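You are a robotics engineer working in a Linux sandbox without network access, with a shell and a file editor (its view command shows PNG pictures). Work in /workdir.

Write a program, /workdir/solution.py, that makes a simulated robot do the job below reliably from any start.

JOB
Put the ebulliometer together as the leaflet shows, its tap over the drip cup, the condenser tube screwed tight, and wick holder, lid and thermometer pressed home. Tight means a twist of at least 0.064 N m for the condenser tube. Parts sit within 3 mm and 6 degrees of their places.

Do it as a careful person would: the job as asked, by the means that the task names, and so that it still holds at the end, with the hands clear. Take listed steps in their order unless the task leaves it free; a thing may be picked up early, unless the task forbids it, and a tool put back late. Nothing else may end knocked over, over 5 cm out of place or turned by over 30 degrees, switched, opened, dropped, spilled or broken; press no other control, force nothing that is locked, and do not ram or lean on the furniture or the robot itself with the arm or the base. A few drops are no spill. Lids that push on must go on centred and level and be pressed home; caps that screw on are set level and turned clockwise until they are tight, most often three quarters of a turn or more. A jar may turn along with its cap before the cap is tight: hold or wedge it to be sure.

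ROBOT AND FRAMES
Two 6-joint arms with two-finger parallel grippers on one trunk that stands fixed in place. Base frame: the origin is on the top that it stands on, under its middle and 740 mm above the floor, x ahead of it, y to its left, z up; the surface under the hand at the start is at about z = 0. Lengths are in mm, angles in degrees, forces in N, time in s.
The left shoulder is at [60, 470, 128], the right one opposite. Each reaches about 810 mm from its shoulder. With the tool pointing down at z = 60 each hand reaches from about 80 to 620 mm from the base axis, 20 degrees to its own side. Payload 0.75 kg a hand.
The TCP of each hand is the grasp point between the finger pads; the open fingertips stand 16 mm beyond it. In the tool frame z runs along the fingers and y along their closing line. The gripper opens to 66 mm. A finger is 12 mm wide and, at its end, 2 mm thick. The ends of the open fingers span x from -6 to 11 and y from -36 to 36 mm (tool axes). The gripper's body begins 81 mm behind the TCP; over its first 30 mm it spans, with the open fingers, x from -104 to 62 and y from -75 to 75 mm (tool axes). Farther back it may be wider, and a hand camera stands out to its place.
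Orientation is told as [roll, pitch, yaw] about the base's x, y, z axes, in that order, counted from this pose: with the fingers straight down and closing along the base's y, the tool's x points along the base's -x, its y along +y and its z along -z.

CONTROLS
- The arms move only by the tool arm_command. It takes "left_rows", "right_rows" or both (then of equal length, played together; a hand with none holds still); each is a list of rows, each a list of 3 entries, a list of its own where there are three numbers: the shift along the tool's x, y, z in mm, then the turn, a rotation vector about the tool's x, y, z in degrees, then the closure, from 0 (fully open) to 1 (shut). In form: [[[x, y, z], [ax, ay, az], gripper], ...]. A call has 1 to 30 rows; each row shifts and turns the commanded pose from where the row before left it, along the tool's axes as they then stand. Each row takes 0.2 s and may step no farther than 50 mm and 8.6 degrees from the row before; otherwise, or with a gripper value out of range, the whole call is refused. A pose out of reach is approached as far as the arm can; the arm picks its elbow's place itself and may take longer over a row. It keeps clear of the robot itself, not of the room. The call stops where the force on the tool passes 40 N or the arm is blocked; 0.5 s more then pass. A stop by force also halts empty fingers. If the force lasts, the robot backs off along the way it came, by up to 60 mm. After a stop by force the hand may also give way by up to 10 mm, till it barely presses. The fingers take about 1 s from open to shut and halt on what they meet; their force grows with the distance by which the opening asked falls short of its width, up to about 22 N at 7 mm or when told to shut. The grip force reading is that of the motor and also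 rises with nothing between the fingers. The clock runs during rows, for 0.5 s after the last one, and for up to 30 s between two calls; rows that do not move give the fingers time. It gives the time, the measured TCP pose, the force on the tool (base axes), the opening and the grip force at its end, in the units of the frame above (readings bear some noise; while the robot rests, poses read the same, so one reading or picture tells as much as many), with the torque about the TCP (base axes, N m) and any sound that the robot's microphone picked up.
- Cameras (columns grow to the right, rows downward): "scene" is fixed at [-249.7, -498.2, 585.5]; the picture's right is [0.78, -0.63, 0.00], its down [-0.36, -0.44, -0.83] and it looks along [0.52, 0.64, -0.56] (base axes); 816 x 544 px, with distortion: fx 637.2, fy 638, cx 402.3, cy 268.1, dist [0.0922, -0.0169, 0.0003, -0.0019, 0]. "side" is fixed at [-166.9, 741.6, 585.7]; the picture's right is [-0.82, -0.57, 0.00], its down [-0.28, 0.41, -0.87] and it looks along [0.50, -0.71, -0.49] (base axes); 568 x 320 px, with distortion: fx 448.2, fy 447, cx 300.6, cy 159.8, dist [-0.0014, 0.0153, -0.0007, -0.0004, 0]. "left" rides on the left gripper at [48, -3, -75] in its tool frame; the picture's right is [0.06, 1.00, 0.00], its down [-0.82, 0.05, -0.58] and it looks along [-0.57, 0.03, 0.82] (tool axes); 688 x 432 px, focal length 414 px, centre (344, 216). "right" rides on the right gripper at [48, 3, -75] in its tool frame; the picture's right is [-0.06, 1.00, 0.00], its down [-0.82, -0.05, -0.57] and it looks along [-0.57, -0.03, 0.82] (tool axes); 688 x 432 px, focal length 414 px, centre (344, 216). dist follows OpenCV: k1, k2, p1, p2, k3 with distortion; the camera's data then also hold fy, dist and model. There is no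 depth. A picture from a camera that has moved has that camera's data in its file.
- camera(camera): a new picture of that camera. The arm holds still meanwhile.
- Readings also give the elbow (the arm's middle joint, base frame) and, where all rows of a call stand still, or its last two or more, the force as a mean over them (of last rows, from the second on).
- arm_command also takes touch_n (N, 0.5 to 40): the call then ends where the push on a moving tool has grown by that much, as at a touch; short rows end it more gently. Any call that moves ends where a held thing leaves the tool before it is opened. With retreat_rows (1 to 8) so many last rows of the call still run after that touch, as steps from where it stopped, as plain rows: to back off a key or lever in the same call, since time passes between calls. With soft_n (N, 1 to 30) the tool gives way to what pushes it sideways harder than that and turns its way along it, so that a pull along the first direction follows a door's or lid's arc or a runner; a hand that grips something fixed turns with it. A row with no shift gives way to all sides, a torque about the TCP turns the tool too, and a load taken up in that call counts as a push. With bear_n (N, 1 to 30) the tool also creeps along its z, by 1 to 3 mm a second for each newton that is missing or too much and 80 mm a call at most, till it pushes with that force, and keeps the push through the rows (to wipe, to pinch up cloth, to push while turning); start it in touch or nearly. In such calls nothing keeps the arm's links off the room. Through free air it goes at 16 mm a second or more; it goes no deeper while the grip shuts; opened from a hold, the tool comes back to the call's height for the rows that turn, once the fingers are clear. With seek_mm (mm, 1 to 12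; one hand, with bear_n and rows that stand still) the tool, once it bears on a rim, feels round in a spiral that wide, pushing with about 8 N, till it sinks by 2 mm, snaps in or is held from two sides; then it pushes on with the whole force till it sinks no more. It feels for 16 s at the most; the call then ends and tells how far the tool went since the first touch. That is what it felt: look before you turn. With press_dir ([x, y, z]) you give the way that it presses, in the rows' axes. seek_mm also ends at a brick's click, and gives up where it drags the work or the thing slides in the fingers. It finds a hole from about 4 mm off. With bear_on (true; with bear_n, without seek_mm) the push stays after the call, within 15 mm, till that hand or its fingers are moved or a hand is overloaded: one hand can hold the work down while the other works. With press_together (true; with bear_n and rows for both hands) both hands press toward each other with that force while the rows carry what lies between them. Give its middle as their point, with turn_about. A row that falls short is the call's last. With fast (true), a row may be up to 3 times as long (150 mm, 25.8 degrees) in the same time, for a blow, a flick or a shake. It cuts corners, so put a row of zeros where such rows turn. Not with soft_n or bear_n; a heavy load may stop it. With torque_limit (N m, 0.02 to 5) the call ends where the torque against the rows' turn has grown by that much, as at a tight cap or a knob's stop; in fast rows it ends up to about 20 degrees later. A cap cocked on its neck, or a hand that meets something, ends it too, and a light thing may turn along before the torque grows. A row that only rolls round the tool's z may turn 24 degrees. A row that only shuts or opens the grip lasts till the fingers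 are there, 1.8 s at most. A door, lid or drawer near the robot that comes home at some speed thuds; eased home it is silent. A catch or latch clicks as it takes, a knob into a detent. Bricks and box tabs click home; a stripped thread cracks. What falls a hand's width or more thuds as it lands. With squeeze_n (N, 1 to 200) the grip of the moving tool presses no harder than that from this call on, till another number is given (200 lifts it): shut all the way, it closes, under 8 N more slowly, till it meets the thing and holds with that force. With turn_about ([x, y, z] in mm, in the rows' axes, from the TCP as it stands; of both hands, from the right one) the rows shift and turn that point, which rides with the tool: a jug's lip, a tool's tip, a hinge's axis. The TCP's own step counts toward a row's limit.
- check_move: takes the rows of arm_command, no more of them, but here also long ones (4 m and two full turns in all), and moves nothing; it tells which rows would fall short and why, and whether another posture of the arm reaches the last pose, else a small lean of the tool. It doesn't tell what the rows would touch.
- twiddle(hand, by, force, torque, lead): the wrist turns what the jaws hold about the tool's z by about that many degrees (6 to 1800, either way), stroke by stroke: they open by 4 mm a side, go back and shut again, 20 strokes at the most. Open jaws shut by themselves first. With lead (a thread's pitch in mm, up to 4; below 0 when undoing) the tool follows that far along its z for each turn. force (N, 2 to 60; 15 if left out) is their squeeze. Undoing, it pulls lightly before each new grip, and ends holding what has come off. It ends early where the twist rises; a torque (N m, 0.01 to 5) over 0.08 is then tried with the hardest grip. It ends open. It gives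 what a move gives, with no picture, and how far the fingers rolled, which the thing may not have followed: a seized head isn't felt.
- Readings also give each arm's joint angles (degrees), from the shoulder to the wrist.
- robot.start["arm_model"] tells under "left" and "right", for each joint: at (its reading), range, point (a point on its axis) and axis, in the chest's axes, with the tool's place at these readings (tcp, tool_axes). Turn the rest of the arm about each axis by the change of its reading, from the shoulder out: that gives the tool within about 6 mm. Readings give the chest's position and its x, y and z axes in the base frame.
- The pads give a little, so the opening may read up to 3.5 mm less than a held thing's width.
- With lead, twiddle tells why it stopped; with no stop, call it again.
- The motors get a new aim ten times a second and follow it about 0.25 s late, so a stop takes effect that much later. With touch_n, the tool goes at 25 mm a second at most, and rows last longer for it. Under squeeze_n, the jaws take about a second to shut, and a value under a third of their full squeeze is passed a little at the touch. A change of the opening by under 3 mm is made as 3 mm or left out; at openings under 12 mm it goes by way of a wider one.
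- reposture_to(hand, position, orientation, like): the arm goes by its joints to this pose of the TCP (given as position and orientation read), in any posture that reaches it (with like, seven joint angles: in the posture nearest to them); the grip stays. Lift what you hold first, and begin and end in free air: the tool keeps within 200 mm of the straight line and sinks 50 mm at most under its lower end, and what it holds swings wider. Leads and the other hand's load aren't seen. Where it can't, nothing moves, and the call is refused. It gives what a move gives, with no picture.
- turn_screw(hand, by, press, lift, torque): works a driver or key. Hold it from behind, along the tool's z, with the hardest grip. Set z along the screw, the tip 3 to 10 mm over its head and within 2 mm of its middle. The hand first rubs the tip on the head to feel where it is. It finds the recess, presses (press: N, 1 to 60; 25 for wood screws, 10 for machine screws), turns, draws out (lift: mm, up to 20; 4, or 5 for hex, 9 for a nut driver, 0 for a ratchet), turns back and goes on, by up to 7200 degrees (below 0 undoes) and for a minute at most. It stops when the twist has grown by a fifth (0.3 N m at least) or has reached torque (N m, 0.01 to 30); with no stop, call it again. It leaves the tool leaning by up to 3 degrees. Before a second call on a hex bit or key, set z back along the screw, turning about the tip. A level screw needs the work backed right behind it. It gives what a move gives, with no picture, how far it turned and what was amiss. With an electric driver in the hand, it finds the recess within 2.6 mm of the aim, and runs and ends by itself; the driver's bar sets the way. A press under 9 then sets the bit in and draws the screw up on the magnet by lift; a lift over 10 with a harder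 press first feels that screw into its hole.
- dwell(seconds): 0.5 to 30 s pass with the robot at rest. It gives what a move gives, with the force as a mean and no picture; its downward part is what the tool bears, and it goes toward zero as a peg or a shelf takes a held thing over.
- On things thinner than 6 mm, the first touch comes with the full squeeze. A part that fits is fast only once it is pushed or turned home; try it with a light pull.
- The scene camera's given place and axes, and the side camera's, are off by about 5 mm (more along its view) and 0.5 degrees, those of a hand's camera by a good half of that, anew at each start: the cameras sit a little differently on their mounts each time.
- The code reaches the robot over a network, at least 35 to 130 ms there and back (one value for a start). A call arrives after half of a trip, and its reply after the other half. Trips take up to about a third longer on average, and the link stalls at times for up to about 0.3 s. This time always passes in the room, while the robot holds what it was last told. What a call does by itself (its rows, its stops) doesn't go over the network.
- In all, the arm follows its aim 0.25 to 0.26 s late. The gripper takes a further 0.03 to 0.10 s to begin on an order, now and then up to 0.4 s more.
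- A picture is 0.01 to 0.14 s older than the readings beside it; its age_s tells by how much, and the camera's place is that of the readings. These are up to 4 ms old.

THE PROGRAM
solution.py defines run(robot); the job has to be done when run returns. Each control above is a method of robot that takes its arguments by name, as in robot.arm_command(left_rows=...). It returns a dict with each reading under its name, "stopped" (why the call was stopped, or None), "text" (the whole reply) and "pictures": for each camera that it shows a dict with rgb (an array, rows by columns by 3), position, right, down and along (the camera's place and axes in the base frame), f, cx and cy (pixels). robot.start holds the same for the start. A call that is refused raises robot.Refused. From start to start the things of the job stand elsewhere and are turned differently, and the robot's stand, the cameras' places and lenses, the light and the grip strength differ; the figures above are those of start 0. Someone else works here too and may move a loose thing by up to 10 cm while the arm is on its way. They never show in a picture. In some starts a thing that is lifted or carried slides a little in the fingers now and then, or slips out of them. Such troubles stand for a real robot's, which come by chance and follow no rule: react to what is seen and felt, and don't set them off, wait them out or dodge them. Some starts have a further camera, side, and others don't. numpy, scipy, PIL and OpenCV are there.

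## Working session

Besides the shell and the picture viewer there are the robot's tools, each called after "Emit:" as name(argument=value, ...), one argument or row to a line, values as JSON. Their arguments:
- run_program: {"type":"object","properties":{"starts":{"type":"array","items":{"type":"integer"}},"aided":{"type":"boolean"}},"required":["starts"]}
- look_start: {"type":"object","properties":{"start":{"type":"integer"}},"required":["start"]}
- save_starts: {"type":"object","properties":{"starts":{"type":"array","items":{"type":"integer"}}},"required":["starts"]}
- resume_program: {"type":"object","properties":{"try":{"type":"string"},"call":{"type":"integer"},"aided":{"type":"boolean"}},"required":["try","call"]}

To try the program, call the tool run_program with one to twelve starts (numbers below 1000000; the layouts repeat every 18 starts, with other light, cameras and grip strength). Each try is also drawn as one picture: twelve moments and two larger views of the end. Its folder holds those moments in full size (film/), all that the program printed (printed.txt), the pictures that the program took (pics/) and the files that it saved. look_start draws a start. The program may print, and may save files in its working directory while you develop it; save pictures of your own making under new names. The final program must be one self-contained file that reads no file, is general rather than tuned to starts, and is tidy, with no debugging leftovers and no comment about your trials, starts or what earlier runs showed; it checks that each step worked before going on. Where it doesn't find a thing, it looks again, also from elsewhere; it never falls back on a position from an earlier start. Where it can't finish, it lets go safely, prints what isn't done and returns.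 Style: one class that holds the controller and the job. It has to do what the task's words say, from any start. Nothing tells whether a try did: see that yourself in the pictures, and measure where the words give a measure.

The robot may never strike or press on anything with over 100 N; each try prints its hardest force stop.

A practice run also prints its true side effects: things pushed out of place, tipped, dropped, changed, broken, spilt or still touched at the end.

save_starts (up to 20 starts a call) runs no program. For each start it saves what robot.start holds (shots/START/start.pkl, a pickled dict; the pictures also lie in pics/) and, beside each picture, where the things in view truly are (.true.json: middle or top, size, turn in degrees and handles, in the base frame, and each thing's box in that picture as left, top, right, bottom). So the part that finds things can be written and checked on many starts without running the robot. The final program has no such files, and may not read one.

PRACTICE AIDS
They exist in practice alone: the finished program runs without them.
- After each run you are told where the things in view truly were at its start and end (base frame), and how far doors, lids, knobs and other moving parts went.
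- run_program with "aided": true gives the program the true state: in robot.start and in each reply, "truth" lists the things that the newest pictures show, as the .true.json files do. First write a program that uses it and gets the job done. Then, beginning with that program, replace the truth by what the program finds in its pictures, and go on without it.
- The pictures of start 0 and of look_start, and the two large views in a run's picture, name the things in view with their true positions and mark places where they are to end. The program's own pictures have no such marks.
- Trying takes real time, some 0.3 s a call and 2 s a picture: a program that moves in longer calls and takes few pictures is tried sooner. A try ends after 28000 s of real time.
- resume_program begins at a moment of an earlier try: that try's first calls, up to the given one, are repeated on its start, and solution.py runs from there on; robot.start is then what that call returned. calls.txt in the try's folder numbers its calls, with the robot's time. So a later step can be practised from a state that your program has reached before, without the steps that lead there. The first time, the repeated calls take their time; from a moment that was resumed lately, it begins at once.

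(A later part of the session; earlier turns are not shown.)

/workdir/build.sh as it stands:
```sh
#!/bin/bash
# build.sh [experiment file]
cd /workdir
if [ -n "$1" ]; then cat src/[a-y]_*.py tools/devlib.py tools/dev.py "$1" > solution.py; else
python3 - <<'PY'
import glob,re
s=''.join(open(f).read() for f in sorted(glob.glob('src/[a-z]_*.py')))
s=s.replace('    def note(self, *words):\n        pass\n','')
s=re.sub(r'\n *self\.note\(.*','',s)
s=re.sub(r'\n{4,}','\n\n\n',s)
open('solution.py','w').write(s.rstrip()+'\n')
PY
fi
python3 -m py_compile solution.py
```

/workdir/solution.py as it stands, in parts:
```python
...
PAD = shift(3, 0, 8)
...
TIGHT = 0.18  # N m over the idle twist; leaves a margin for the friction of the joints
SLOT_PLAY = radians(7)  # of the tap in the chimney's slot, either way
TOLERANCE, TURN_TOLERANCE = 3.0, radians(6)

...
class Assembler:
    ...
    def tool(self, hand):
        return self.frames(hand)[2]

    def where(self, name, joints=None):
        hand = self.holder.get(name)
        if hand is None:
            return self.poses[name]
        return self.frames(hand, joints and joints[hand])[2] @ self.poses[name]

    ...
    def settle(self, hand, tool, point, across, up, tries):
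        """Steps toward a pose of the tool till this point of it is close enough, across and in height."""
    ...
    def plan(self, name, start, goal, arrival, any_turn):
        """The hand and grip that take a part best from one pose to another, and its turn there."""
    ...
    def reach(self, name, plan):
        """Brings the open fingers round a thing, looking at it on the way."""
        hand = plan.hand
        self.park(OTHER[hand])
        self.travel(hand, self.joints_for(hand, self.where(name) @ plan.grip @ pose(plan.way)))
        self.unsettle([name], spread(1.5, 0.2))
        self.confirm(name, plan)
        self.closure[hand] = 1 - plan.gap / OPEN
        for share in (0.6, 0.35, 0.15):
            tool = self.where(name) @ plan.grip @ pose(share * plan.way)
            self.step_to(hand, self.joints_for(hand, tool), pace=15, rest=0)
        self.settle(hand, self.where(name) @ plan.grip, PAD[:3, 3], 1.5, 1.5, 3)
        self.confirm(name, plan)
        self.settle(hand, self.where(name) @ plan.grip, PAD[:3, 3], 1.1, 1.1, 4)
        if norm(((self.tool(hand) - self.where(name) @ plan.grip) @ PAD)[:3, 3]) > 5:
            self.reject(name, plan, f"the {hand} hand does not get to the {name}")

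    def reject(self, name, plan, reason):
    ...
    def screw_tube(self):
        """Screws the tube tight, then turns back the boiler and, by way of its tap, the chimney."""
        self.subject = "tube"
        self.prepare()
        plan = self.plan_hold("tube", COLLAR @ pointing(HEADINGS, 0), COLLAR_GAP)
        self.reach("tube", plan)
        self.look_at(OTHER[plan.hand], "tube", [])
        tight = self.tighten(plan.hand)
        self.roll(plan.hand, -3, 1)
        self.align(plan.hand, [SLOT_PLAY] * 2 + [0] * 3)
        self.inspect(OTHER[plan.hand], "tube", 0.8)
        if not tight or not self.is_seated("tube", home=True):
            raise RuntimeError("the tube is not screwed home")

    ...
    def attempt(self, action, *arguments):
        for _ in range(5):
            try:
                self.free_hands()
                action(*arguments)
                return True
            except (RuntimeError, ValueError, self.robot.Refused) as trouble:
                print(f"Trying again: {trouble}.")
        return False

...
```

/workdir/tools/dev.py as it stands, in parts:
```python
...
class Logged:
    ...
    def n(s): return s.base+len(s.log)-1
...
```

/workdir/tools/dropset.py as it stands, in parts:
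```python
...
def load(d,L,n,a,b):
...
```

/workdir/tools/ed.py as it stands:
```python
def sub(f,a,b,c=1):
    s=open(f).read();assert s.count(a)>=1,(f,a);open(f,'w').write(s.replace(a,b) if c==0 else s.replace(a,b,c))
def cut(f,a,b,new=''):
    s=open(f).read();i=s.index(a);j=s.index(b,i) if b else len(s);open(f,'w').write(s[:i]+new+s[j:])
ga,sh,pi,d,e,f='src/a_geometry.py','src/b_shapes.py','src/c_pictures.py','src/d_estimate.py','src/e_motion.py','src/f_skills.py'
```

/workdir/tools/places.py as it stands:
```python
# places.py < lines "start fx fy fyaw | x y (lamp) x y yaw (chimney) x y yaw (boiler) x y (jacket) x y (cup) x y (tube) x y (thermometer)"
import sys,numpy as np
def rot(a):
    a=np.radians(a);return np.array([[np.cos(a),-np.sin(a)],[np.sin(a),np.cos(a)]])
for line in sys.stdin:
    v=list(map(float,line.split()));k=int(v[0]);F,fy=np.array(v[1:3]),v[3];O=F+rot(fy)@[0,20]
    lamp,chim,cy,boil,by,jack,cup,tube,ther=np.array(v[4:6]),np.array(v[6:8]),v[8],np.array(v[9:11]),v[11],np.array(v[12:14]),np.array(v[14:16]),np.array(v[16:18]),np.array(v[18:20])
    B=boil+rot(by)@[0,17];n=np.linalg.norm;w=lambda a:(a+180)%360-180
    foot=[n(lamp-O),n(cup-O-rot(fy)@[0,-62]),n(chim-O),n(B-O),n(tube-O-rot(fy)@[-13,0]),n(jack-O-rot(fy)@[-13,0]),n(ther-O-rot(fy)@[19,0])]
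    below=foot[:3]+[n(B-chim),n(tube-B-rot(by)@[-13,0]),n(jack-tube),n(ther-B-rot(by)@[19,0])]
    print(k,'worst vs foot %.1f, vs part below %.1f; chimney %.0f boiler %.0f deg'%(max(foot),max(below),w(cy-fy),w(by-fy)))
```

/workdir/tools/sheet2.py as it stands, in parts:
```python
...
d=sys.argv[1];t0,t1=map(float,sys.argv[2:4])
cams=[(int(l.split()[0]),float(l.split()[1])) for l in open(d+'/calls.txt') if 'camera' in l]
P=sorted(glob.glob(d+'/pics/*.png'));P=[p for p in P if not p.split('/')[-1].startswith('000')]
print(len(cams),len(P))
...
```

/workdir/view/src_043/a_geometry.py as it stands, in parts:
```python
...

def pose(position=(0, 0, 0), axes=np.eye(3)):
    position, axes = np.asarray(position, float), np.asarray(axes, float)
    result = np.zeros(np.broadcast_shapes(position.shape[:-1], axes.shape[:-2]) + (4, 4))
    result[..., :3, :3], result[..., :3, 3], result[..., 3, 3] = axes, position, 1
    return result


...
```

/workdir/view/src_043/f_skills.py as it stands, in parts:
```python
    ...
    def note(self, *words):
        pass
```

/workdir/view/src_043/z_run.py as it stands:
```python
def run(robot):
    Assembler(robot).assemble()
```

View /workdir/view/a.png

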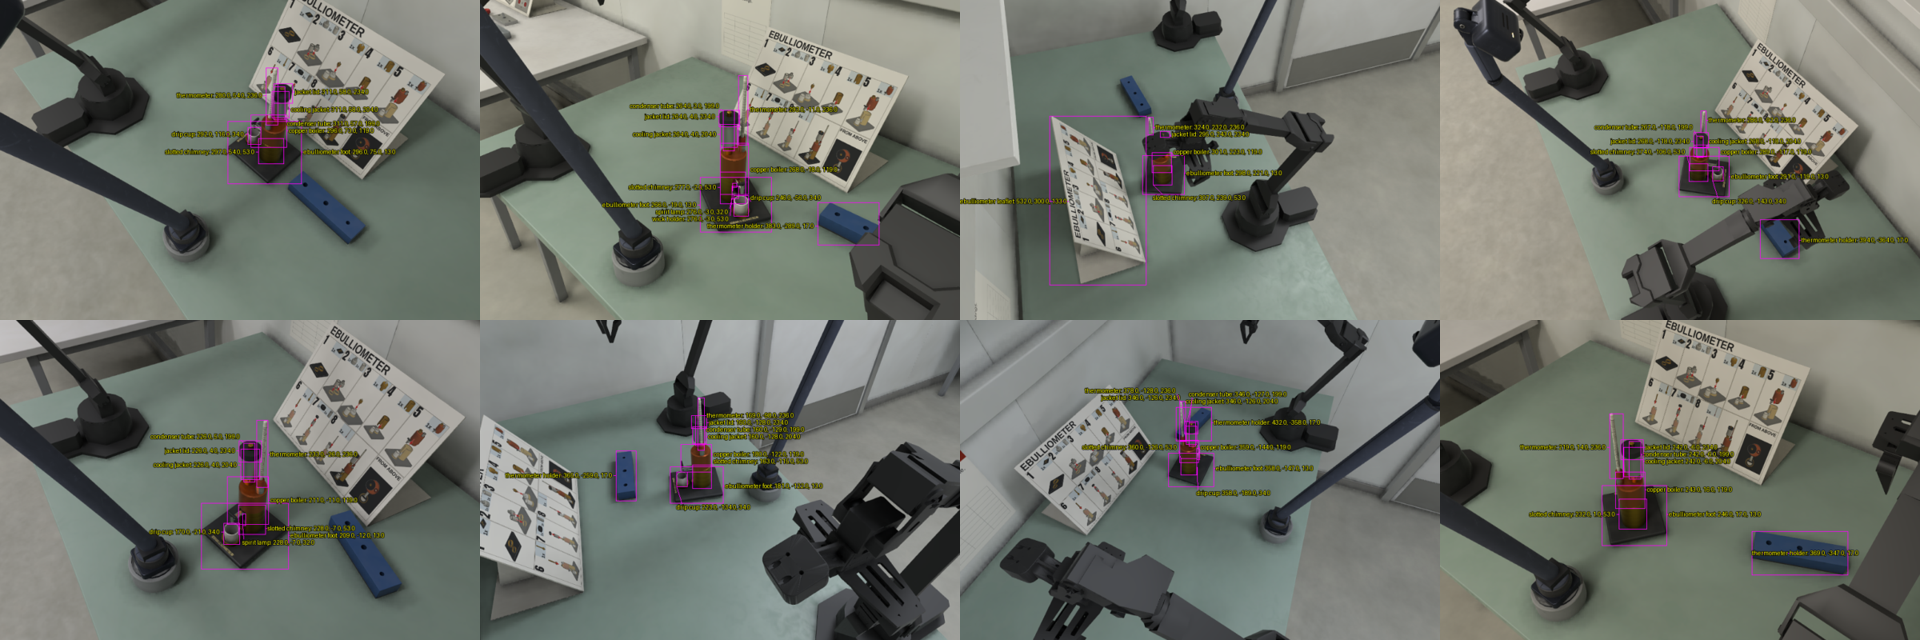

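```bash
cd /workdir && cat > tools/slipview.py <<'E'
# slipview.py run... : for unaided runs, the pictures round each relocation (a run of camera calls with long computing gaps)
import sys,glob,cv2,numpy as np
rows=[]
for d in sys.argv[1:]:
    L=[l.split() for l in open('runs/'+d+'/calls.txt') if l[0].isdigit()]
    cams=[(int(l[0]),float(l[1]),k) for k,l in enumerate(L) if 'camera' in l]
    P=[p for p in sorted(glob.glob('runs/'+d+'/pics/*.png'),key=lambda p:int(p.split('/')[-1].split('_')[0])) if not p.split('/')[-1].startswith('000')]
    import json
    z=[json.load(open(p[:-3]+'json')) for p in P]
    high=[c['position'][2]>255 and c['along'][2]<-0.6 for c in z]
    ev=[i for i in range(26,len(P)-2) if high[i] and high[i+1] and not high[i-1] and P[i][-8:]==P[i+1][-8:]]
    print(d,len(cams),len(P),[(i,cams[i][1]) for i in ev])
    for i in ev:
        ims=[]
        for j in (i-2,i-1,i,i+1,i+2):
            im=cv2.resize(cv2.imread(P[j]),(344,216),interpolation=cv2.INTER_AREA)[::-1,::-1].copy();cv2.putText(im,'%s %.0fs'%(d[-3:],cams[j][1]),(4,16),0,0.55,(0,0,255),2);ims.append(im)
        rows.append(np.hstack(ims))
cv2.imwrite('view/a.png',np.vstack(rows))
E
python3 tools/slipview.py 043_start342 043_start343 043_start349 044_start357 044_start358 044_start359
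```

```text
043_start342 154 154 [(42, 286.0), (68, 433.6), (71, 442.5), (78, 500.0), (87, 569.5), (96, 638.7), (100, 652.7), (105, 684.5), (122, 804.3), (138, 889.5), (146, 942.2)]
043_start343 145 145 [(27, 149.7), (38, 217.0), (50, 277.6), (55, 291.7), (60, 344.5), (68, 430.5), (77, 495.2), (86, 567.2), (95, 614.6), (112, 737.7), (124, 805.3), (135, 865.4), (140, 883.3)]
043_start349 156 156 [(27, 148.7), (38, 216.2), (49, 285.8), (53, 298.3), (58, 357.7), (66, 431.1), (82, 584.0), (91, 653.5), (100, 701.9), (129, 884.5)]
044_start357 151 151 [(34, 209.5), (40, 234.2), (51, 296.8), (69, 437.0), (78, 509.8), (97, 633.2)]
044_start358 150 150 [(27, 144.0), (42, 234.7), (53, 301.2), (56, 309.2), (64, 365.2), (72, 428.8), (80, 504.3), (90, 582.5), (95, 597.9), (99, 625.2), (116, 737.4)]
044_start359 145 145 [(27, 148.7), (37, 217.2), (49, 284.2), (59, 350.7), (73, 473.1), (82, 544.1), (90, 582.6), (135, 890.5)]
```

View /workdir/view/a.png

```text
read_image /workdir/view/a.png failed: ret.returncode=1, ret.stderr=b'convert: the picture is 1720x12744 pixels; each side may be at most 4096\n'
```

```bash
cd /workdir && python3 - <<'E'
s=open('tools/slipview.py').read()
a=s.index("    import json");b=s.index("    print(d,")
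s=s[:a]+'''    hand=[p[-8:] for p in P]
    ev=[i for i in range(26,len(P)-2) if cams[i][2]+1<len(L) and float(L[cams[i][2]+1][1])-cams[i][1]>11 and cams[i][2]-cams[i-1][2]<=4 and cams[i-1][2]-cams[i-2][2]<=5]
'''+s[b:].replace("(i-2,i-1,i,i+1,i+2)","(i-5,i-4,i-3,i-1,i+1)")
open('tools/slipview.py','w').write(s)
E
python3 tools/slipview.py 043_start342 043_start343 043_start349 044_start357 044_start358 044_start359; python3 -c "
import cv2;print(cv2.imread('view/a.png').shape)"
```

```text
043_start342 154 154 [(30, 178.9)]
043_start343 145 145 [(64, 373.1)]
043_start349 156 156 [(62, 380.3), (78, 529.1)]
044_start357 151 151 []
044_start358 150 150 [(38, 205.9), (76, 447.4)]
044_start359 145 145 [(69, 426.2)]
(1512, 1720, 3)
```

View /workdir/view/a.png

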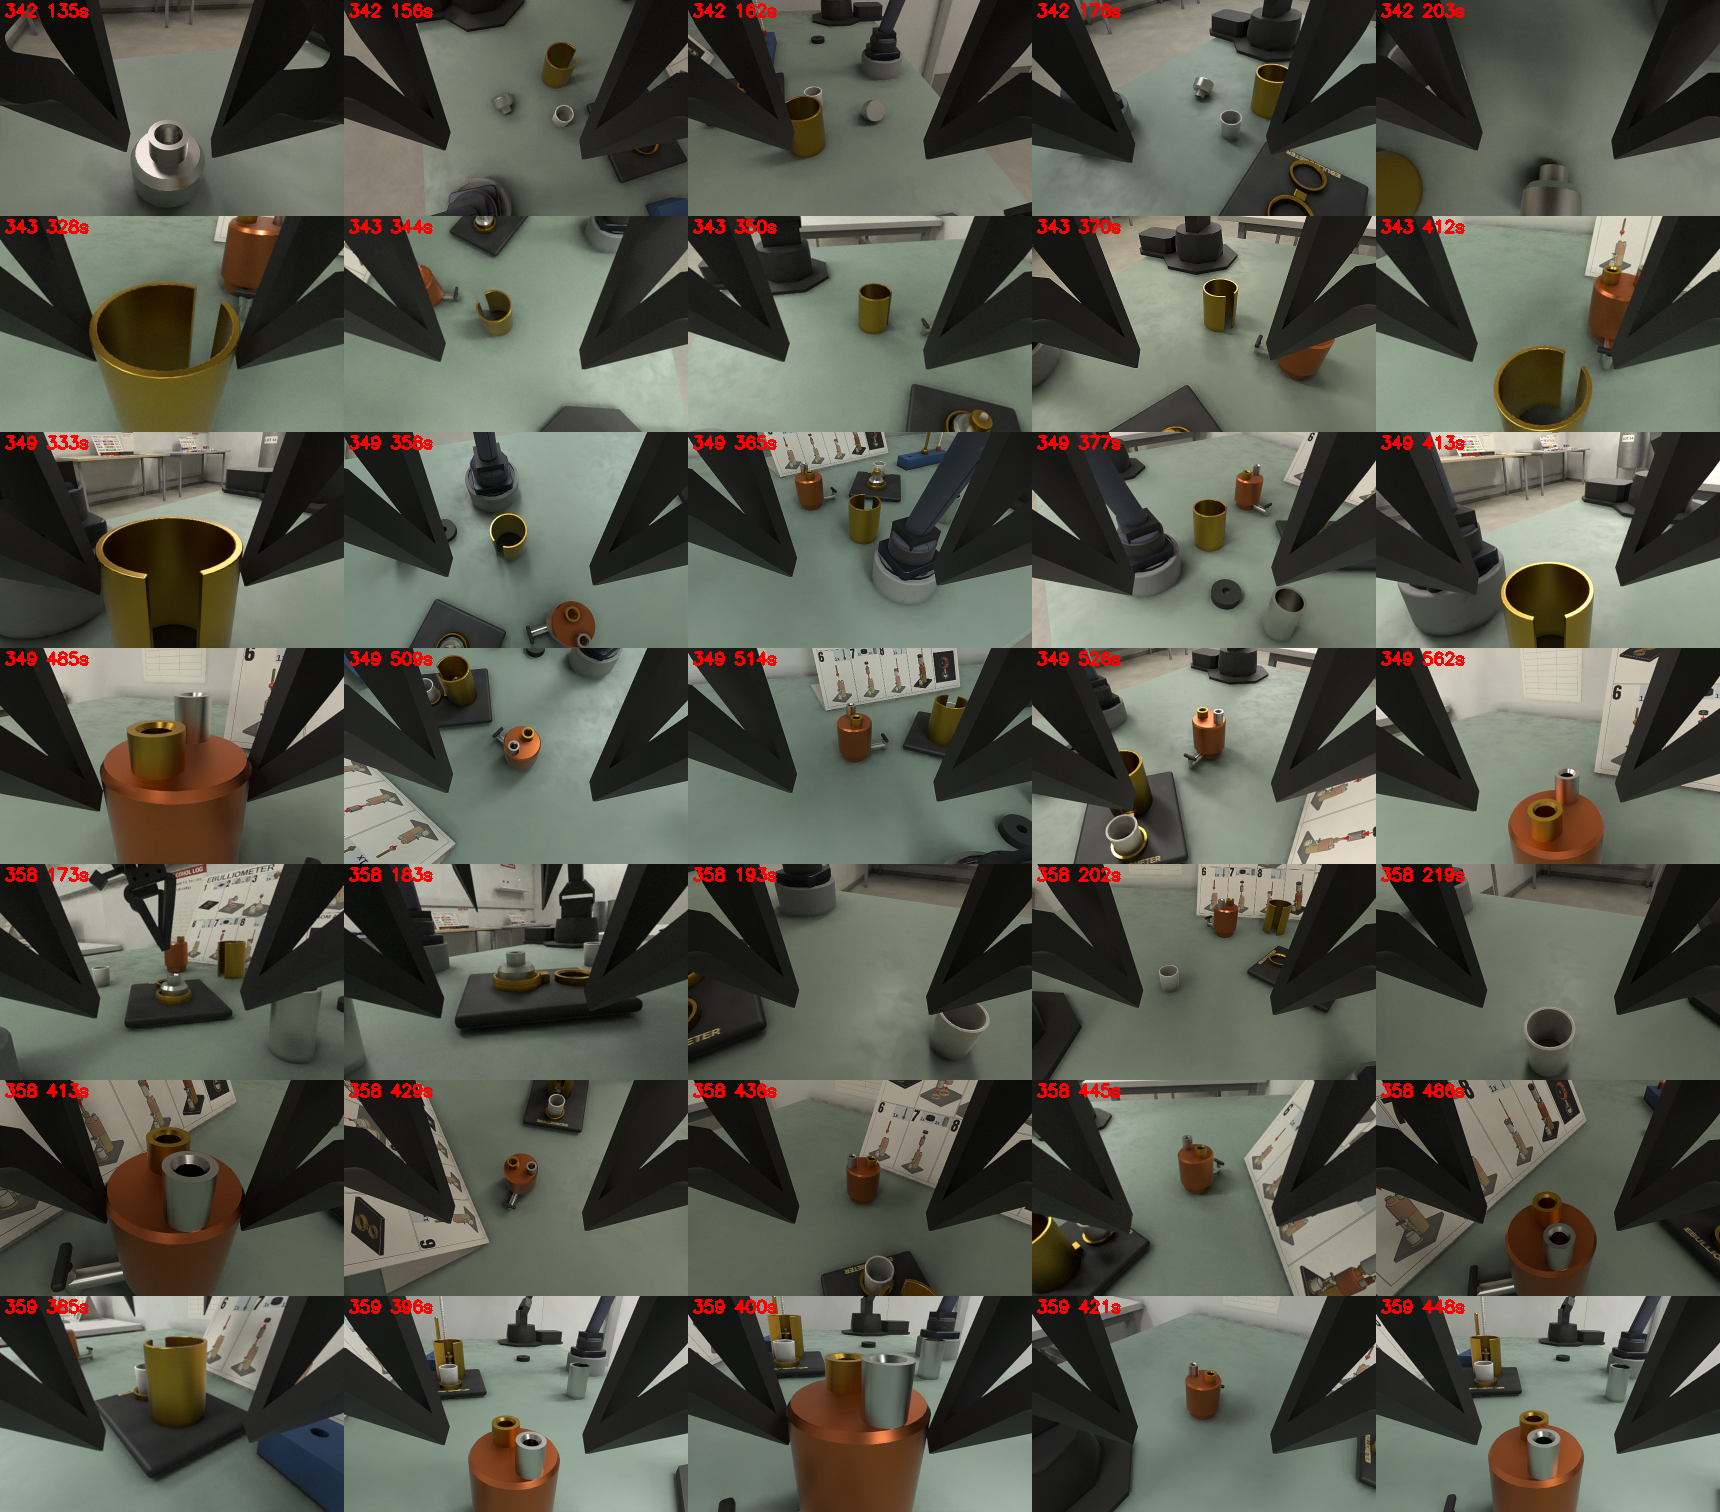

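Emit:
run_program(
  starts=[360,361,362,363,364,365,366,367,368,369,370,371],
)

```text
start 360: the program ran to its end; ended at 899 s after 604 calls; force stops 0; side effects: none; picture: runs/045_start360/film.png
truly, at the start (base frame, mm): ebulliometer foot middle [296.0, 75.0, 13.0], turned -175.0 degrees; spirit lamp middle [57.0, 181.0, 17.0], turned 129.0 degrees; slotted chimney middle [184.0, 220.0, 38.0], turned 87.0 degrees; copper boiler middle [430.0, 406.0, 47.0], turned 84.0 degrees; cooling jacket middle [424.0, -185.0, 31.0], turned 99.0 degrees; drip cup middle [170.0, 126.0, 19.0], turned -131.0 degrees; wick holder middle [297.0, -74.0, 38.0], turned -87.0 degrees; condenser tube middle [300.0, -139.0, 74.0], turned -87.0 degrees; jacket lid middle [150.0, -221.0, 7.0], turned -138.0 degrees; thermometer middle [304.0, -204.0, 105.0], turned -87.0 degrees; ebulliometer leaflet middle [518.0, 74.0, 133.0], turned -87.0 degrees; thermometer holder middle [300.0, -139.0, 17.0], turned -87.0 degrees
truly, at the end (base frame, mm): ebulliometer foot middle [296.0, 75.0, 13.0], turned -175.0 degrees; spirit lamp middle [299.0, 54.0, 32.0], turned -65.0 degrees; slotted chimney middle [298.0, 55.0, 53.0], turned -174.0 degrees; copper boiler middle [295.0, 72.0, 119.0], turned -175.0 degrees; cooling jacket middle [310.0, 56.0, 204.0], turned 79.0 degrees; drip cup middle [293.0, 116.0, 34.0], turned -115.0 degrees; wick holder middle [299.0, 54.0, 53.0], turned -23.0 degrees; condenser tube middle [310.0, 56.0, 199.0], turned 20.0 degrees; jacket lid middle [310.0, 56.0, 234.0], turned -42.0 degrees; thermometer middle [279.0, 53.0, 236.0], turned 36.0 degrees
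The ebulliometer is assembled.

start 361: the program ran to its end; ended at 909 s after 595 calls; force stops 0; side effects: none; picture: runs/045_start361/film.png
truly, at the start (base frame, mm): ebulliometer foot middle [266.0, -19.0, 13.0], turned -29.0 degrees; spirit lamp middle [238.0, 314.0, 17.0], turned -177.0 degrees; slotted chimney middle [199.0, 225.0, 38.0], turned 56.0 degrees; copper boiler middle [352.0, 179.0, 47.0], turned -91.0 degrees; cooling jacket middle [101.0, -90.0, 31.0], turned -5.0 degrees; drip cup middle [443.0, 99.0, 19.0], turned -134.0 degrees; wick holder middle [377.0, -225.0, 38.0], turned -85.0 degrees; condenser tube middle [383.0, -289.0, 74.0], turned -85.0 degrees; jacket lid middle [426.0, -133.0, 7.0], turned -74.0 degrees; thermometer middle [389.0, -354.0, 105.0], turned -85.0 degrees; ebulliometer leaflet middle [598.0, 13.0, 133.0], turned -94.0 degrees; thermometer holder middle [383.0, -289.0, 17.0], turned -85.0 degrees
truly, at the end (base frame, mm): ebulliometer foot middle [266.0, -19.0, 13.0], turned -29.0 degrees; spirit lamp middle [275.0, -3.0, 32.0], turned -94.0 degrees; slotted chimney middle [277.0, -2.0, 53.0], turned -32.0 degrees; copper boiler middle [268.0, -18.0, 119.0], turned -29.0 degrees; cooling jacket middle [264.0, 4.0, 204.0], turned -41.0 degrees; drip cup middle [247.0, -56.0, 34.0], turned -162.0 degrees; wick holder middle [275.0, -3.0, 53.0], turned -39.0 degrees; condenser tube middle [265.0, 3.0, 199.0], turned 76.0 degrees; jacket lid middle [264.0, 4.0, 234.0], turned -103.0 degrees; thermometer middle [292.0, -12.0, 236.0], turned 0.0 degrees; thermometer holder middle [383.0, -290.0, 17.0], turned -84.0 degrees
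Trying again: the fingers do not hold the boiler.
The ebulliometer is assembled.

start 362: the program ran to its end; ended at 868 s after 578 calls; force stops 0; side effects: none; picture: runs/045_start362/film.png
truly, at the start (base frame, mm): ebulliometer foot middle [268.0, 20.0, 13.0], turned 107.0 degrees; spirit lamp middle [69.0, 301.0, 17.0], turned 177.0 degrees; slotted chimney middle [422.0, 172.0, 38.0], turned -158.0 degrees; copper boiler middle [287.0, 284.0, 47.0], turned 26.0 degrees; cooling jacket middle [360.0, -239.0, 31.0], turned 179.0 degrees; drip cup middle [54.0, 71.0, 19.0], turned -73.0 degrees; wick holder middle [269.0, -177.0, 38.0], turned -80.0 degrees; condenser tube middle [280.0, -241.0, 74.0], turned -80.0 degrees; jacket lid middle [59.0, -190.0, 7.0], turned -15.0 degrees; thermometer middle [292.0, -305.0, 105.0], turned -80.0 degrees; thermometer holder middle [280.0, -241.0, 17.0], turned -80.0 degrees; ebulliometer leaflet middle [584.0, -80.0, 133.0], turned -91.0 degrees
truly, at the end (base frame, mm): ebulliometer foot middle [268.0, 19.0, 13.0], turned 107.0 degrees; spirit lamp middle [249.0, 12.0, 32.0], turned 107.0 degrees; slotted chimney middle [250.0, 13.0, 53.0], turned 106.0 degrees; copper boiler middle [266.0, 18.0, 119.0], turned 107.0 degrees; cooling jacket middle [253.0, 1.0, 204.0], turned -60.0 degrees; drip cup middle [309.0, 30.0, 34.0], turned -50.0 degrees; wick holder middle [249.0, 12.0, 53.0], turned -30.0 degrees; condenser tube middle [254.0, 1.0, 199.0], turned 67.0 degrees; jacket lid middle [253.0, 1.0, 234.0], turned -122.0 degrees; thermometer middle [244.0, 31.0, 236.0], turned 47.0 degrees; thermometer holder middle [280.0, -242.0, 17.0], turned -80.0 degrees
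The ebulliometer is assembled.

start 363: the program ran to its end; ended at 871 s after 582 calls; force stops 0; side effects: none; picture: runs/045_start363/film.png
truly, at the start (base frame, mm): ebulliometer foot middle [86.0, -221.0, 13.0], turned 31.0 degrees; spirit lamp middle [399.0, 134.0, 17.0], turned 35.0 degrees; slotted chimney middle [267.0, 260.0, 38.0], turned -65.0 degrees; copper boiler middle [284.0, 170.0, 47.0], turned 87.0 degrees; cooling jacket middle [398.0, -199.0, 31.0], turned 82.0 degrees; drip cup middle [39.0, 80.0, 19.0], turned 114.0 degrees; wick holder middle [289.0, -172.0, 38.0], turned -94.0 degrees; condenser tube middle [285.0, -237.0, 74.0], turned -94.0 degrees; jacket lid middle [199.0, -60.0, 7.0], turned 53.0 degrees; thermometer middle [281.0, -302.0, 105.0], turned -94.0 degrees; ebulliometer leaflet middle [551.0, 31.0, 133.0], turned -92.0 degrees; thermometer holder middle [285.0, -237.0, 17.0], turned -94.0 degrees
truly, at the end (base frame, mm): ebulliometer foot middle [86.0, -221.0, 13.0], turned 31.0 degrees; spirit lamp middle [75.0, -202.0, 32.0], turned 17.0 degrees; slotted chimney middle [76.0, -203.0, 53.0], turned 29.0 degrees; copper boiler middle [84.0, -219.0, 119.0], turned 30.0 degrees; cooling jacket middle [65.0, -210.0, 204.0], turned 131.0 degrees; drip cup middle [107.0, -257.0, 34.0], turned 160.0 degrees; wick holder middle [75.0, -202.0, 53.0], turned 121.0 degrees; condenser tube middle [64.0, -211.0, 199.0], turned 105.0 degrees; jacket lid middle [65.0, -210.0, 234.0], turned 68.0 degrees; thermometer middle [92.0, -194.0, 236.0], turned -60.0 degrees; thermometer holder middle [285.0, -240.0, 17.0], turned -93.0 degrees
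The ebulliometer is assembled.

start 364: the program ran to its end; ended at 982 s after 627 calls; force stops 0; side effects: none; picture: runs/045_start364/film.png
truly, at the start (base frame, mm): ebulliometer foot middle [298.0, 221.0, 13.0], turned -21.0 degrees; spirit lamp middle [286.0, 70.0, 17.0], turned -8.0 degrees; slotted chimney middle [107.0, 147.0, 38.0], turned 40.0 degrees; copper boiler middle [305.0, 504.0, 47.0], turned 62.0 degrees; cooling jacket middle [48.0, 229.0, 31.0], turned -158.0 degrees; drip cup middle [323.0, 589.0, 19.0], turned -8.0 degrees; wick holder middle [305.0, -87.0, 38.0], turned -80.0 degrees; condenser tube middle [317.0, -151.0, 74.0], turned -80.0 degrees; jacket lid middle [494.0, -184.0, 7.0], turned -27.0 degrees; thermometer middle [328.0, -215.0, 105.0], turned -80.0 degrees; thermometer holder middle [317.0, -151.0, 17.0], turned -80.0 degrees; ebulliometer leaflet middle [532.0, 300.0, 133.0], turned -88.0 degrees
truly, at the end (base frame, mm): ebulliometer foot middle [298.0, 221.0, 13.0], turned -21.0 degrees; spirit lamp middle [306.0, 239.0, 32.0], turned -153.0 degrees; slotted chimney middle [306.0, 239.0, 53.0], turned -23.0 degrees; copper boiler middle [299.0, 223.0, 119.0], turned -22.0 degrees; cooling jacket middle [294.0, 244.0, 204.0], turned 113.0 degrees; drip cup middle [284.0, 182.0, 34.0], turned 114.0 degrees; condenser tube middle [293.0, 243.0, 199.0], turned -129.0 degrees; jacket lid middle [294.0, 244.0, 234.0], turned 142.0 degrees; thermometer middle [323.0, 231.0, 236.0], turned -112.0 degrees; ebulliometer leaflet middle [532.0, 300.0, 133.0], turned -88.0 degrees
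Trying again: the jacket does not show where it was.
The ebulliometer is assembled.

start 365: the program ran to its end; ended at 953 s after 611 calls; force stops 0; side effects: none; picture: runs/045_start365/film.png
truly, at the start (base frame, mm): ebulliometer foot middle [201.0, 195.0, 13.0], turned -144.0 degrees; spirit lamp middle [162.0, -1.0, 17.0], turned -122.0 degrees; slotted chimney middle [382.0, 187.0, 38.0], turned -94.0 degrees; copper boiler middle [366.0, 303.0, 47.0], turned -90.0 degrees; cooling jacket middle [386.0, 43.0, 31.0], turned 161.0 degrees; drip cup middle [279.0, 340.0, 19.0], turned 14.0 degrees; wick holder middle [355.0, -49.0, 38.0], turned -108.0 degrees; condenser tube middle [335.0, -110.0, 74.0], turned -108.0 degrees; jacket lid middle [159.0, -236.0, 7.0], turned 103.0 degrees; thermometer middle [315.0, -172.0, 105.0], turned -108.0 degrees; thermometer holder middle [335.0, -110.0, 17.0], turned -108.0 degrees; ebulliometer leaflet middle [598.0, 204.0, 133.0], turned -92.0 degrees
truly, at the end (base frame, mm): ebulliometer foot middle [201.0, 195.0, 13.0], turned -144.0 degrees; spirit lamp middle [213.0, 177.0, 32.0], turned 43.0 degrees; slotted chimney middle [212.0, 179.0, 53.0], turned -147.0 degrees; copper boiler middle [202.0, 192.0, 119.0], turned -144.0 degrees; cooling jacket middle [223.0, 186.0, 204.0], turned 175.0 degrees; drip cup middle [176.0, 228.0, 34.0], turned 118.0 degrees; wick holder middle [213.0, 177.0, 53.0], turned -157.0 degrees; condenser tube middle [223.0, 186.0, 199.0], turned -129.0 degrees; jacket lid middle [223.0, 186.0, 234.0], turned 75.0 degrees; thermometer middle [197.0, 168.0, 236.0], turned -158.0 degrees
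Trying again: the jacket does not show where it was.
The ebulliometer is assembled.

start 366: the program ran to its end; ended at 830 s after 547 calls; force stops 0; side effects: none; picture: runs/045_start366/film.png
truly, at the start (base frame, mm): ebulliometer foot middle [295.0, 37.0, 13.0], turned -137.0 degrees; spirit lamp middle [423.0, 199.0, 17.0], turned 101.0 degrees; slotted chimney middle [246.0, 241.0, 38.0], turned -15.0 degrees; copper boiler middle [255.0, 372.0, 47.0], turned 102.0 degrees; cooling jacket middle [81.0, -23.0, 31.0], turned -88.0 degrees; drip cup middle [136.0, 275.0, 19.0], turned -112.0 degrees; wick holder middle [280.0, -117.0, 38.0], turned -104.0 degrees; condenser tube middle [264.0, -180.0, 74.0], turned -104.0 degrees; jacket lid middle [461.0, -220.0, 7.0], turned 84.0 degrees; thermometer middle [248.0, -243.0, 105.0], turned -104.0 degrees; thermometer holder middle [264.0, -180.0, 17.0], turned -104.0 degrees; ebulliometer leaflet middle [619.0, 125.0, 133.0], turned -82.0 degrees
truly, at the end (base frame, mm): ebulliometer foot middle [295.0, 37.0, 13.0], turned -137.0 degrees; spirit lamp middle [310.0, 22.0, 32.0], turned 157.0 degrees; slotted chimney middle [309.0, 23.0, 53.0], turned -138.0 degrees; copper boiler middle [297.0, 36.0, 119.0], turned -137.0 degrees; cooling jacket middle [318.0, 32.0, 204.0], turned -156.0 degrees; drip cup middle [268.0, 66.0, 34.0], turned -168.0 degrees; wick holder middle [310.0, 22.0, 53.0], turned 44.0 degrees; condenser tube middle [318.0, 32.0, 199.0], turned -46.0 degrees; jacket lid middle [318.0, 32.0, 234.0], turned 86.0 degrees; thermometer middle [295.0, 11.0, 236.0], turned -123.0 degrees
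The ebulliometer is assembled.

start 367: the program ran to its end; ended at 926 s after 587 calls; force stops 0; side effects: none; picture: runs/045_start367/film.png
truly, at the start (base frame, mm): ebulliometer foot middle [291.0, -119.0, 13.0], turned 55.0 degrees; spirit lamp middle [258.0, 271.0, 17.0], turned 46.0 degrees; slotted chimney middle [111.0, 23.0, 38.0], turned 50.0 degrees; copper boiler middle [274.0, 51.0, 47.0], turned 5.0 degrees; cooling jacket middle [97.0, -179.0, 31.0], turned 28.0 degrees; drip cup middle [354.0, 120.0, 19.0], turned -27.0 degrees; wick holder middle [390.0, -298.0, 38.0], turned -86.0 degrees; condenser tube middle [394.0, -363.0, 74.0], turned -86.0 degrees; jacket lid middle [73.0, -106.0, 7.0], turned 126.0 degrees; thermometer middle [399.0, -428.0, 105.0], turned -86.0 degrees; thermometer holder middle [394.0, -363.0, 17.0], turned -86.0 degrees; ebulliometer leaflet middle [583.0, -83.0, 133.0], turned -80.0 degrees
truly, at the end (base frame, mm): ebulliometer foot middle [291.0, -119.0, 13.0], turned 55.0 degrees; spirit lamp middle [274.0, -108.0, 32.0], turned -85.0 degrees; slotted chimney middle [275.0, -107.0, 53.0], turned 54.0 degrees; copper boiler middle [289.0, -118.0, 119.0], turned 56.0 degrees; cooling jacket middle [268.0, -118.0, 204.0], turned -112.0 degrees; drip cup middle [326.0, -144.0, 34.0], turned 31.0 degrees; wick holder middle [274.0, -108.0, 53.0], turned 96.0 degrees; condenser tube middle [268.0, -119.0, 199.0], turned 86.0 degrees; jacket lid middle [268.0, -118.0, 234.0], turned 8.0 degrees; thermometer middle [287.0, -93.0, 236.0], turned 70.0 degrees; thermometer holder middle [393.0, -365.0, 17.0], turned -86.0 degrees
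Trying again: the chimney does not show where it was.
The ebulliometer is assembled.

start 368: the program ran to its end; ended at 892 s after 586 calls; force stops 0; side effects: none; picture: runs/045_start368/film.png
truly, at the start (base frame, mm): ebulliometer foot middle [208.0, -5.0, 13.0], turned -133.0 degrees; spirit lamp middle [394.0, 98.0, 17.0], turned 54.0 degrees; slotted chimney middle [83.0, 255.0, 38.0], turned -33.0 degrees; copper boiler middle [372.0, 250.0, 47.0], turned -84.0 degrees; cooling jacket middle [38.0, -261.0, 31.0], turned 50.0 degrees; drip cup middle [230.0, 344.0, 19.0], turned -46.0 degrees; wick holder middle [357.0, -116.0, 38.0], turned -71.0 degrees; condenser tube middle [379.0, -177.0, 74.0], turned -71.0 degrees; jacket lid middle [261.0, -240.0, 7.0], turned 69.0 degrees; thermometer middle [401.0, -238.0, 105.0], turned -71.0 degrees; ebulliometer leaflet middle [572.0, 0.0, 133.0], turned -83.0 degrees; thermometer holder middle [379.0, -177.0, 17.0], turned -71.0 degrees
truly, at the end (base frame, mm): ebulliometer foot middle [208.0, -5.0, 13.0], turned -133.0 degrees; spirit lamp middle [224.0, -18.0, 32.0], turned -20.0 degrees; slotted chimney middle [223.0, -19.0, 53.0], turned -133.0 degrees; copper boiler middle [209.0, -7.0, 119.0], turned -132.0 degrees; cooling jacket middle [231.0, -8.0, 204.0], turned -87.0 degrees; drip cup middle [177.0, 23.0, 34.0], turned 99.0 degrees; wick holder middle [224.0, -18.0, 53.0], turned 63.0 degrees; condenser tube middle [230.0, -8.0, 199.0], turned 63.0 degrees; jacket lid middle [231.0, -8.0, 234.0], turned -180.0 degrees; thermometer middle [209.0, -33.0, 236.0], turned 63.0 degrees
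The ebulliometer is assembled.

start 369: the program ran to its end; ended at 1025 s after 646 calls; force stops 0; side effects: none; picture: runs/045_start369/film.png
truly, at the start (base frame, mm): ebulliometer foot middle [203.0, -34.0, 13.0], turned 110.0 degrees; spirit lamp middle [54.0, -184.0, 17.0], turned -1.0 degrees; slotted chimney middle [256.0, 244.0, 38.0], turned -171.0 degrees; copper boiler middle [377.0, 271.0, 47.0], turned 18.0 degrees; cooling jacket middle [214.0, -244.0, 31.0], turned 128.0 degrees; drip cup middle [165.0, 331.0, 19.0], turned 82.0 degrees; wick holder middle [416.0, -60.0, 38.0], turned -108.0 degrees; condenser tube middle [396.0, -122.0, 74.0], turned -108.0 degrees; jacket lid middle [118.0, 105.0, 7.0], turned 73.0 degrees; thermometer middle [376.0, -184.0, 105.0], turned -108.0 degrees; thermometer holder middle [396.0, -122.0, 17.0], turned -108.0 degrees; ebulliometer leaflet middle [572.0, -83.0, 133.0], turned -87.0 degrees
truly, at the end (base frame, mm): ebulliometer foot middle [203.0, -34.0, 13.0], turned 110.0 degrees; spirit lamp middle [184.0, -39.0, 32.0], turned -19.0 degrees; slotted chimney middle [184.0, -40.0, 53.0], turned 113.0 degrees; copper boiler middle [201.0, -34.0, 119.0], turned 110.0 degrees; cooling jacket middle [190.0, -52.0, 204.0], turned -95.0 degrees; drip cup middle [242.0, -18.0, 34.0], turned -145.0 degrees; wick holder middle [184.0, -39.0, 53.0], turned -176.0 degrees; condenser tube middle [189.0, -52.0, 199.0], turned 35.0 degrees; jacket lid middle [190.0, -52.0, 234.0], turned 163.0 degrees; thermometer middle [178.0, -22.0, 236.0], turned -100.0 degrees
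Trying again: the fingers do not hold the lamp.
Trying again: the lamp does not show where it was.
The ebulliometer is assembled.

start 370: the program ran to its end; ended at 851 s after 552 calls; force stops 0; side effects: none; picture: runs/045_start370/film.png
truly, at the start (base frame, mm): ebulliometer foot middle [209.0, -12.0, 13.0], turned -78.0 degrees; spirit lamp middle [139.0, -154.0, 17.0], turned -45.0 degrees; slotted chimney middle [206.0, 252.0, 38.0], turned -92.0 degrees; copper boiler middle [361.0, 270.0, 47.0], turned 107.0 degrees; cooling jacket middle [296.0, -211.0, 31.0], turned -161.0 degrees; drip cup middle [397.0, 169.0, 19.0], turned -96.0 degrees; wick holder middle [405.0, -125.0, 38.0], turned -101.0 degrees; condenser tube middle [393.0, -189.0, 74.0], turned -101.0 degrees; jacket lid middle [346.0, -35.0, 7.0], turned -87.0 degrees; thermometer middle [381.0, -252.0, 105.0], turned -101.0 degrees; thermometer holder middle [393.0, -189.0, 17.0], turned -101.0 degrees; ebulliometer leaflet middle [565.0, 62.0, 133.0], turned -94.0 degrees
truly, at the end (base frame, mm): ebulliometer foot middle [209.0, -12.0, 13.0], turned -78.0 degrees; spirit lamp middle [228.0, -7.0, 32.0], turned -113.0 degrees; slotted chimney middle [229.0, -8.0, 53.0], turned -79.0 degrees; copper boiler middle [213.0, -11.0, 119.0], turned -78.0 degrees; cooling jacket middle [227.0, 5.0, 204.0], turned -53.0 degrees; drip cup middle [169.0, -21.0, 34.0], turned 160.0 degrees; condenser tube middle [227.0, 5.0, 199.0], turned 41.0 degrees; jacket lid middle [227.0, 5.0, 234.0], turned -52.0 degrees; thermometer middle [234.0, -26.0, 236.0], turned 42.0 degrees
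The ebulliometer is assembled.

start 371: the program ran to its end; ended at 914 s after 585 calls; force stops 0; side effects: none; picture: runs/045_start371/film.png
truly, at the start (base frame, mm): ebulliometer foot middle [345.0, 61.0, 13.0], turned -177.0 degrees; spirit lamp middle [426.0, 327.0, 17.0], turned 154.0 degrees; slotted chimney middle [187.0, 166.0, 38.0], turned -133.0 degrees; copper boiler middle [349.0, 279.0, 47.0], turned -172.0 degrees; cooling jacket middle [199.0, -37.0, 31.0], turned 147.0 degrees; drip cup middle [257.0, 287.0, 19.0], turned -86.0 degrees; wick holder middle [447.0, -102.0, 38.0], turned -108.0 degrees; condenser tube middle [427.0, -164.0, 74.0], turned -108.0 degrees; jacket lid middle [128.0, -145.0, 7.0], turned -25.0 degrees; thermometer middle [407.0, -226.0, 105.0], turned -108.0 degrees; thermometer holder middle [427.0, -164.0, 17.0], turned -108.0 degrees; ebulliometer leaflet middle [626.0, 197.0, 133.0], turned -82.0 degrees
truly, at the end (base frame, mm): ebulliometer foot middle [345.0, 61.0, 13.0], turned -177.0 degrees; spirit lamp middle [347.0, 40.0, 32.0], turned -157.0 degrees; slotted chimney middle [345.0, 39.0, 53.0], turned 178.0 degrees; copper boiler middle [345.0, 57.0, 119.0], turned -177.0 degrees; cooling jacket middle [359.0, 42.0, 204.0], turned 118.0 degrees; drip cup middle [342.0, 102.0, 34.0], turned 13.0 degrees; wick holder middle [346.0, 40.0, 53.0], turned -42.0 degrees; condenser tube middle [359.0, 41.0, 199.0], turned -82.0 degrees; jacket lid middle [359.0, 42.0, 234.0], turned -99.0 degrees; thermometer middle [327.0, 40.0, 236.0], turned -58.0 degrees
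The ebulliometer is assembled.
```

```bash
cd /workdir && python3 tools/places.py <<'E'
360 296 75 -175 299 54 298 55 -174 295 72 -175 310 56 293 116 310 56 279 53
361 266 -19 -29 275 -3 277 -2 -32 268 -18 -29 264 4 247 -56 265 3 292 -12
362 268 19 107 249 12 250 13 106 266 18 107 253 1 309 30 254 1 244 31
363 86 -221 31 75 -202 76 -203 29 84 -219 30 65 -210 107 -257 64 -211 92 -194
364 298 221 -21 306 239 306 239 -23 299 223 -22 294 244 284 182 293 243 323 231
365 201 195 -144 213 177 212 179 -147 202 192 -144 223 186 176 228 223 186 197 168
366 295 37 -137 310 22 309 23 -138 297 36 -137 318 32 268 66 318 32 295 11
367 291 -119 55 274 -108 275 -107 54 289 -118 56 268 -118 326 -144 268 -119 287 -93
368 208 -5 -133 224 -18 223 -19 -133 209 -7 -132 231 -8 177 23 230 -8 209 -33
369 203 -34 110 184 -39 184 -40 113 201 -34 110 190 -52 242 -18 189 -52 178 -22
370 209 -12 -78 228 -7 229 -8 -79 213 -11 -78 227 5 169 -21 227 5 234 -26
371 345 61 -177 347 40 345 39 178 345 57 -177 359 42 342 102 359 41 327 40
E
```

```text
360 worst vs foot 1.7, vs part below 1.7; chimney 1 boiler 0 deg
361 worst vs foot 1.9, vs part below 1.6; chimney -3 boiler 0 deg
362 worst vs foot 1.5, vs part below 1.5; chimney -1 boiler 0 deg
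363 worst vs foot 2.0, vs part below 2.0; chimney -2 boiler -1 deg
364 worst vs foot 1.9, vs part below 1.4; chimney -2 boiler -1 deg
365 worst vs foot 1.8, vs part below 1.8; chimney -3 boiler 0 deg
366 worst vs foot 2.4, vs part below 2.4; chimney -1 boiler 0 deg
367 worst vs foot 1.8, vs part below 1.5; chimney -1 boiler 1 deg
368 worst vs foot 1.9, vs part below 1.5; chimney 0 boiler 1 deg
369 worst vs foot 1.9, vs part below 1.9; chimney 3 boiler 0 deg
370 worst vs foot 1.5, vs part below 1.1; chimney -1 boiler 0 deg
371 worst vs foot 2.3, vs part below 2.3; chimney -5 boiler 0 deg
```

```bash
cd /workdir && cat > /tmp/e.py <<'E'
exec(open('tools/ed.py').read())
sub(d,'''SLOT_PLAY = radians(7)  # of the tap in the chimney's slot, either way
''','''OVERTURN = radians(8)  # turned this far past the cup, the tap has pushed the chimney's slot into line
''')
sub(f,'[SLOT_PLAY] * 2','[OVERTURN] * 2')
sub(f,'''        for _ in range(5):
            try:''','''        for _ in range(7):
            try:''')
sub(f,'''        self.settle(hand, self.where(name) @ plan.grip, PAD[:3, 3], 1.1, 1.1, 4)
        self.note("reached", "", ((self.tool(hand) - self.where(name) @ plan.grip) @ PAD)[:3, 3])
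        if norm(((self.tool(hand) - self.where(name) @ plan.grip) @ PAD)[:3, 3]) > 5:
''','''        tool = self.where(name) @ plan.grip
        self.settle(hand, tool, PAD[:3, 3], 1.1, 1.1, 4)
        if norm(((self.tool(hand) - tool) @ PAD)[:3, 3]) > 5:
''')
E
python3 /tmp/e.py; grep -n SLOT_PLAY src/* exp/*; ./build.sh; awk 'length>120' solution.py; grep -n "note(\|truth\|open(\|pickle" solution.py; python3 -m pyflakes solution.py 2>&1 | head; grep -n "  # " solution.py | sed 's/.*  # //' | grep -v '^---' | tr '\n' '|'; echo; python3 - <<'E'
import ast,re
s=open('/workdir/solution.py').read();t=ast.parse(s)
names=[n.name for n in ast.walk(t) if isinstance(n,ast.FunctionDef)]+[x.id for n in t.body if isinstance(n,ast.Assign) for y in n.targets for x in ast.walk(y) if isinstance(x,ast.Name)]
print('unused',[n for n in names if len(re.findall(r'\b'+n+r'\b',s))<2])
E
tail -8 solution.py; cp solution.py view/solution_046.py; rm -rf view/src_046; cp -r src view/src_046
```

```text
python3.13: No module named pyflakes
the robot lets no hand in here|these cannot stand by themselves|where each arm and thing lies in the filter's state|the share of its edges that a thing must show in a picture|these show fewer of theirs|the evidence that ends a search|from these the hand's camera sees what is to be gripped|the aim of each try at a seat|N m over the idle twist; leaves a margin for the friction of the joints|turned this far past the cup, the tap has pushed the chimney's slot into line|in the base frame, or in the tool frame of the hand that holds the thing|for each of the YAWS of a thing, how well it has matched the pictures|the part that is being worked on|where each part was picked up|how the part in hand was taken|how it is to be turned on its seat|the hand that watches it|whether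 it was heard to snap in|grips that have come to nothing|how far the commanded joints are ahead of the real ones|it may be anywhere near its last place|with a gentle start and end|it looks the same both ways|of the usual height of the grip|a stretched arm sets things down jerkily|a finger would be on the slot|
unused ['run', '__init__']
        if to_do:
            print(f"Not done: {', '.join(entry[0] for entry in to_do)}.")
        else:
            print("The ebulliometer is assembled.")


def run(robot):
    Assembler(robot).assemble()
```

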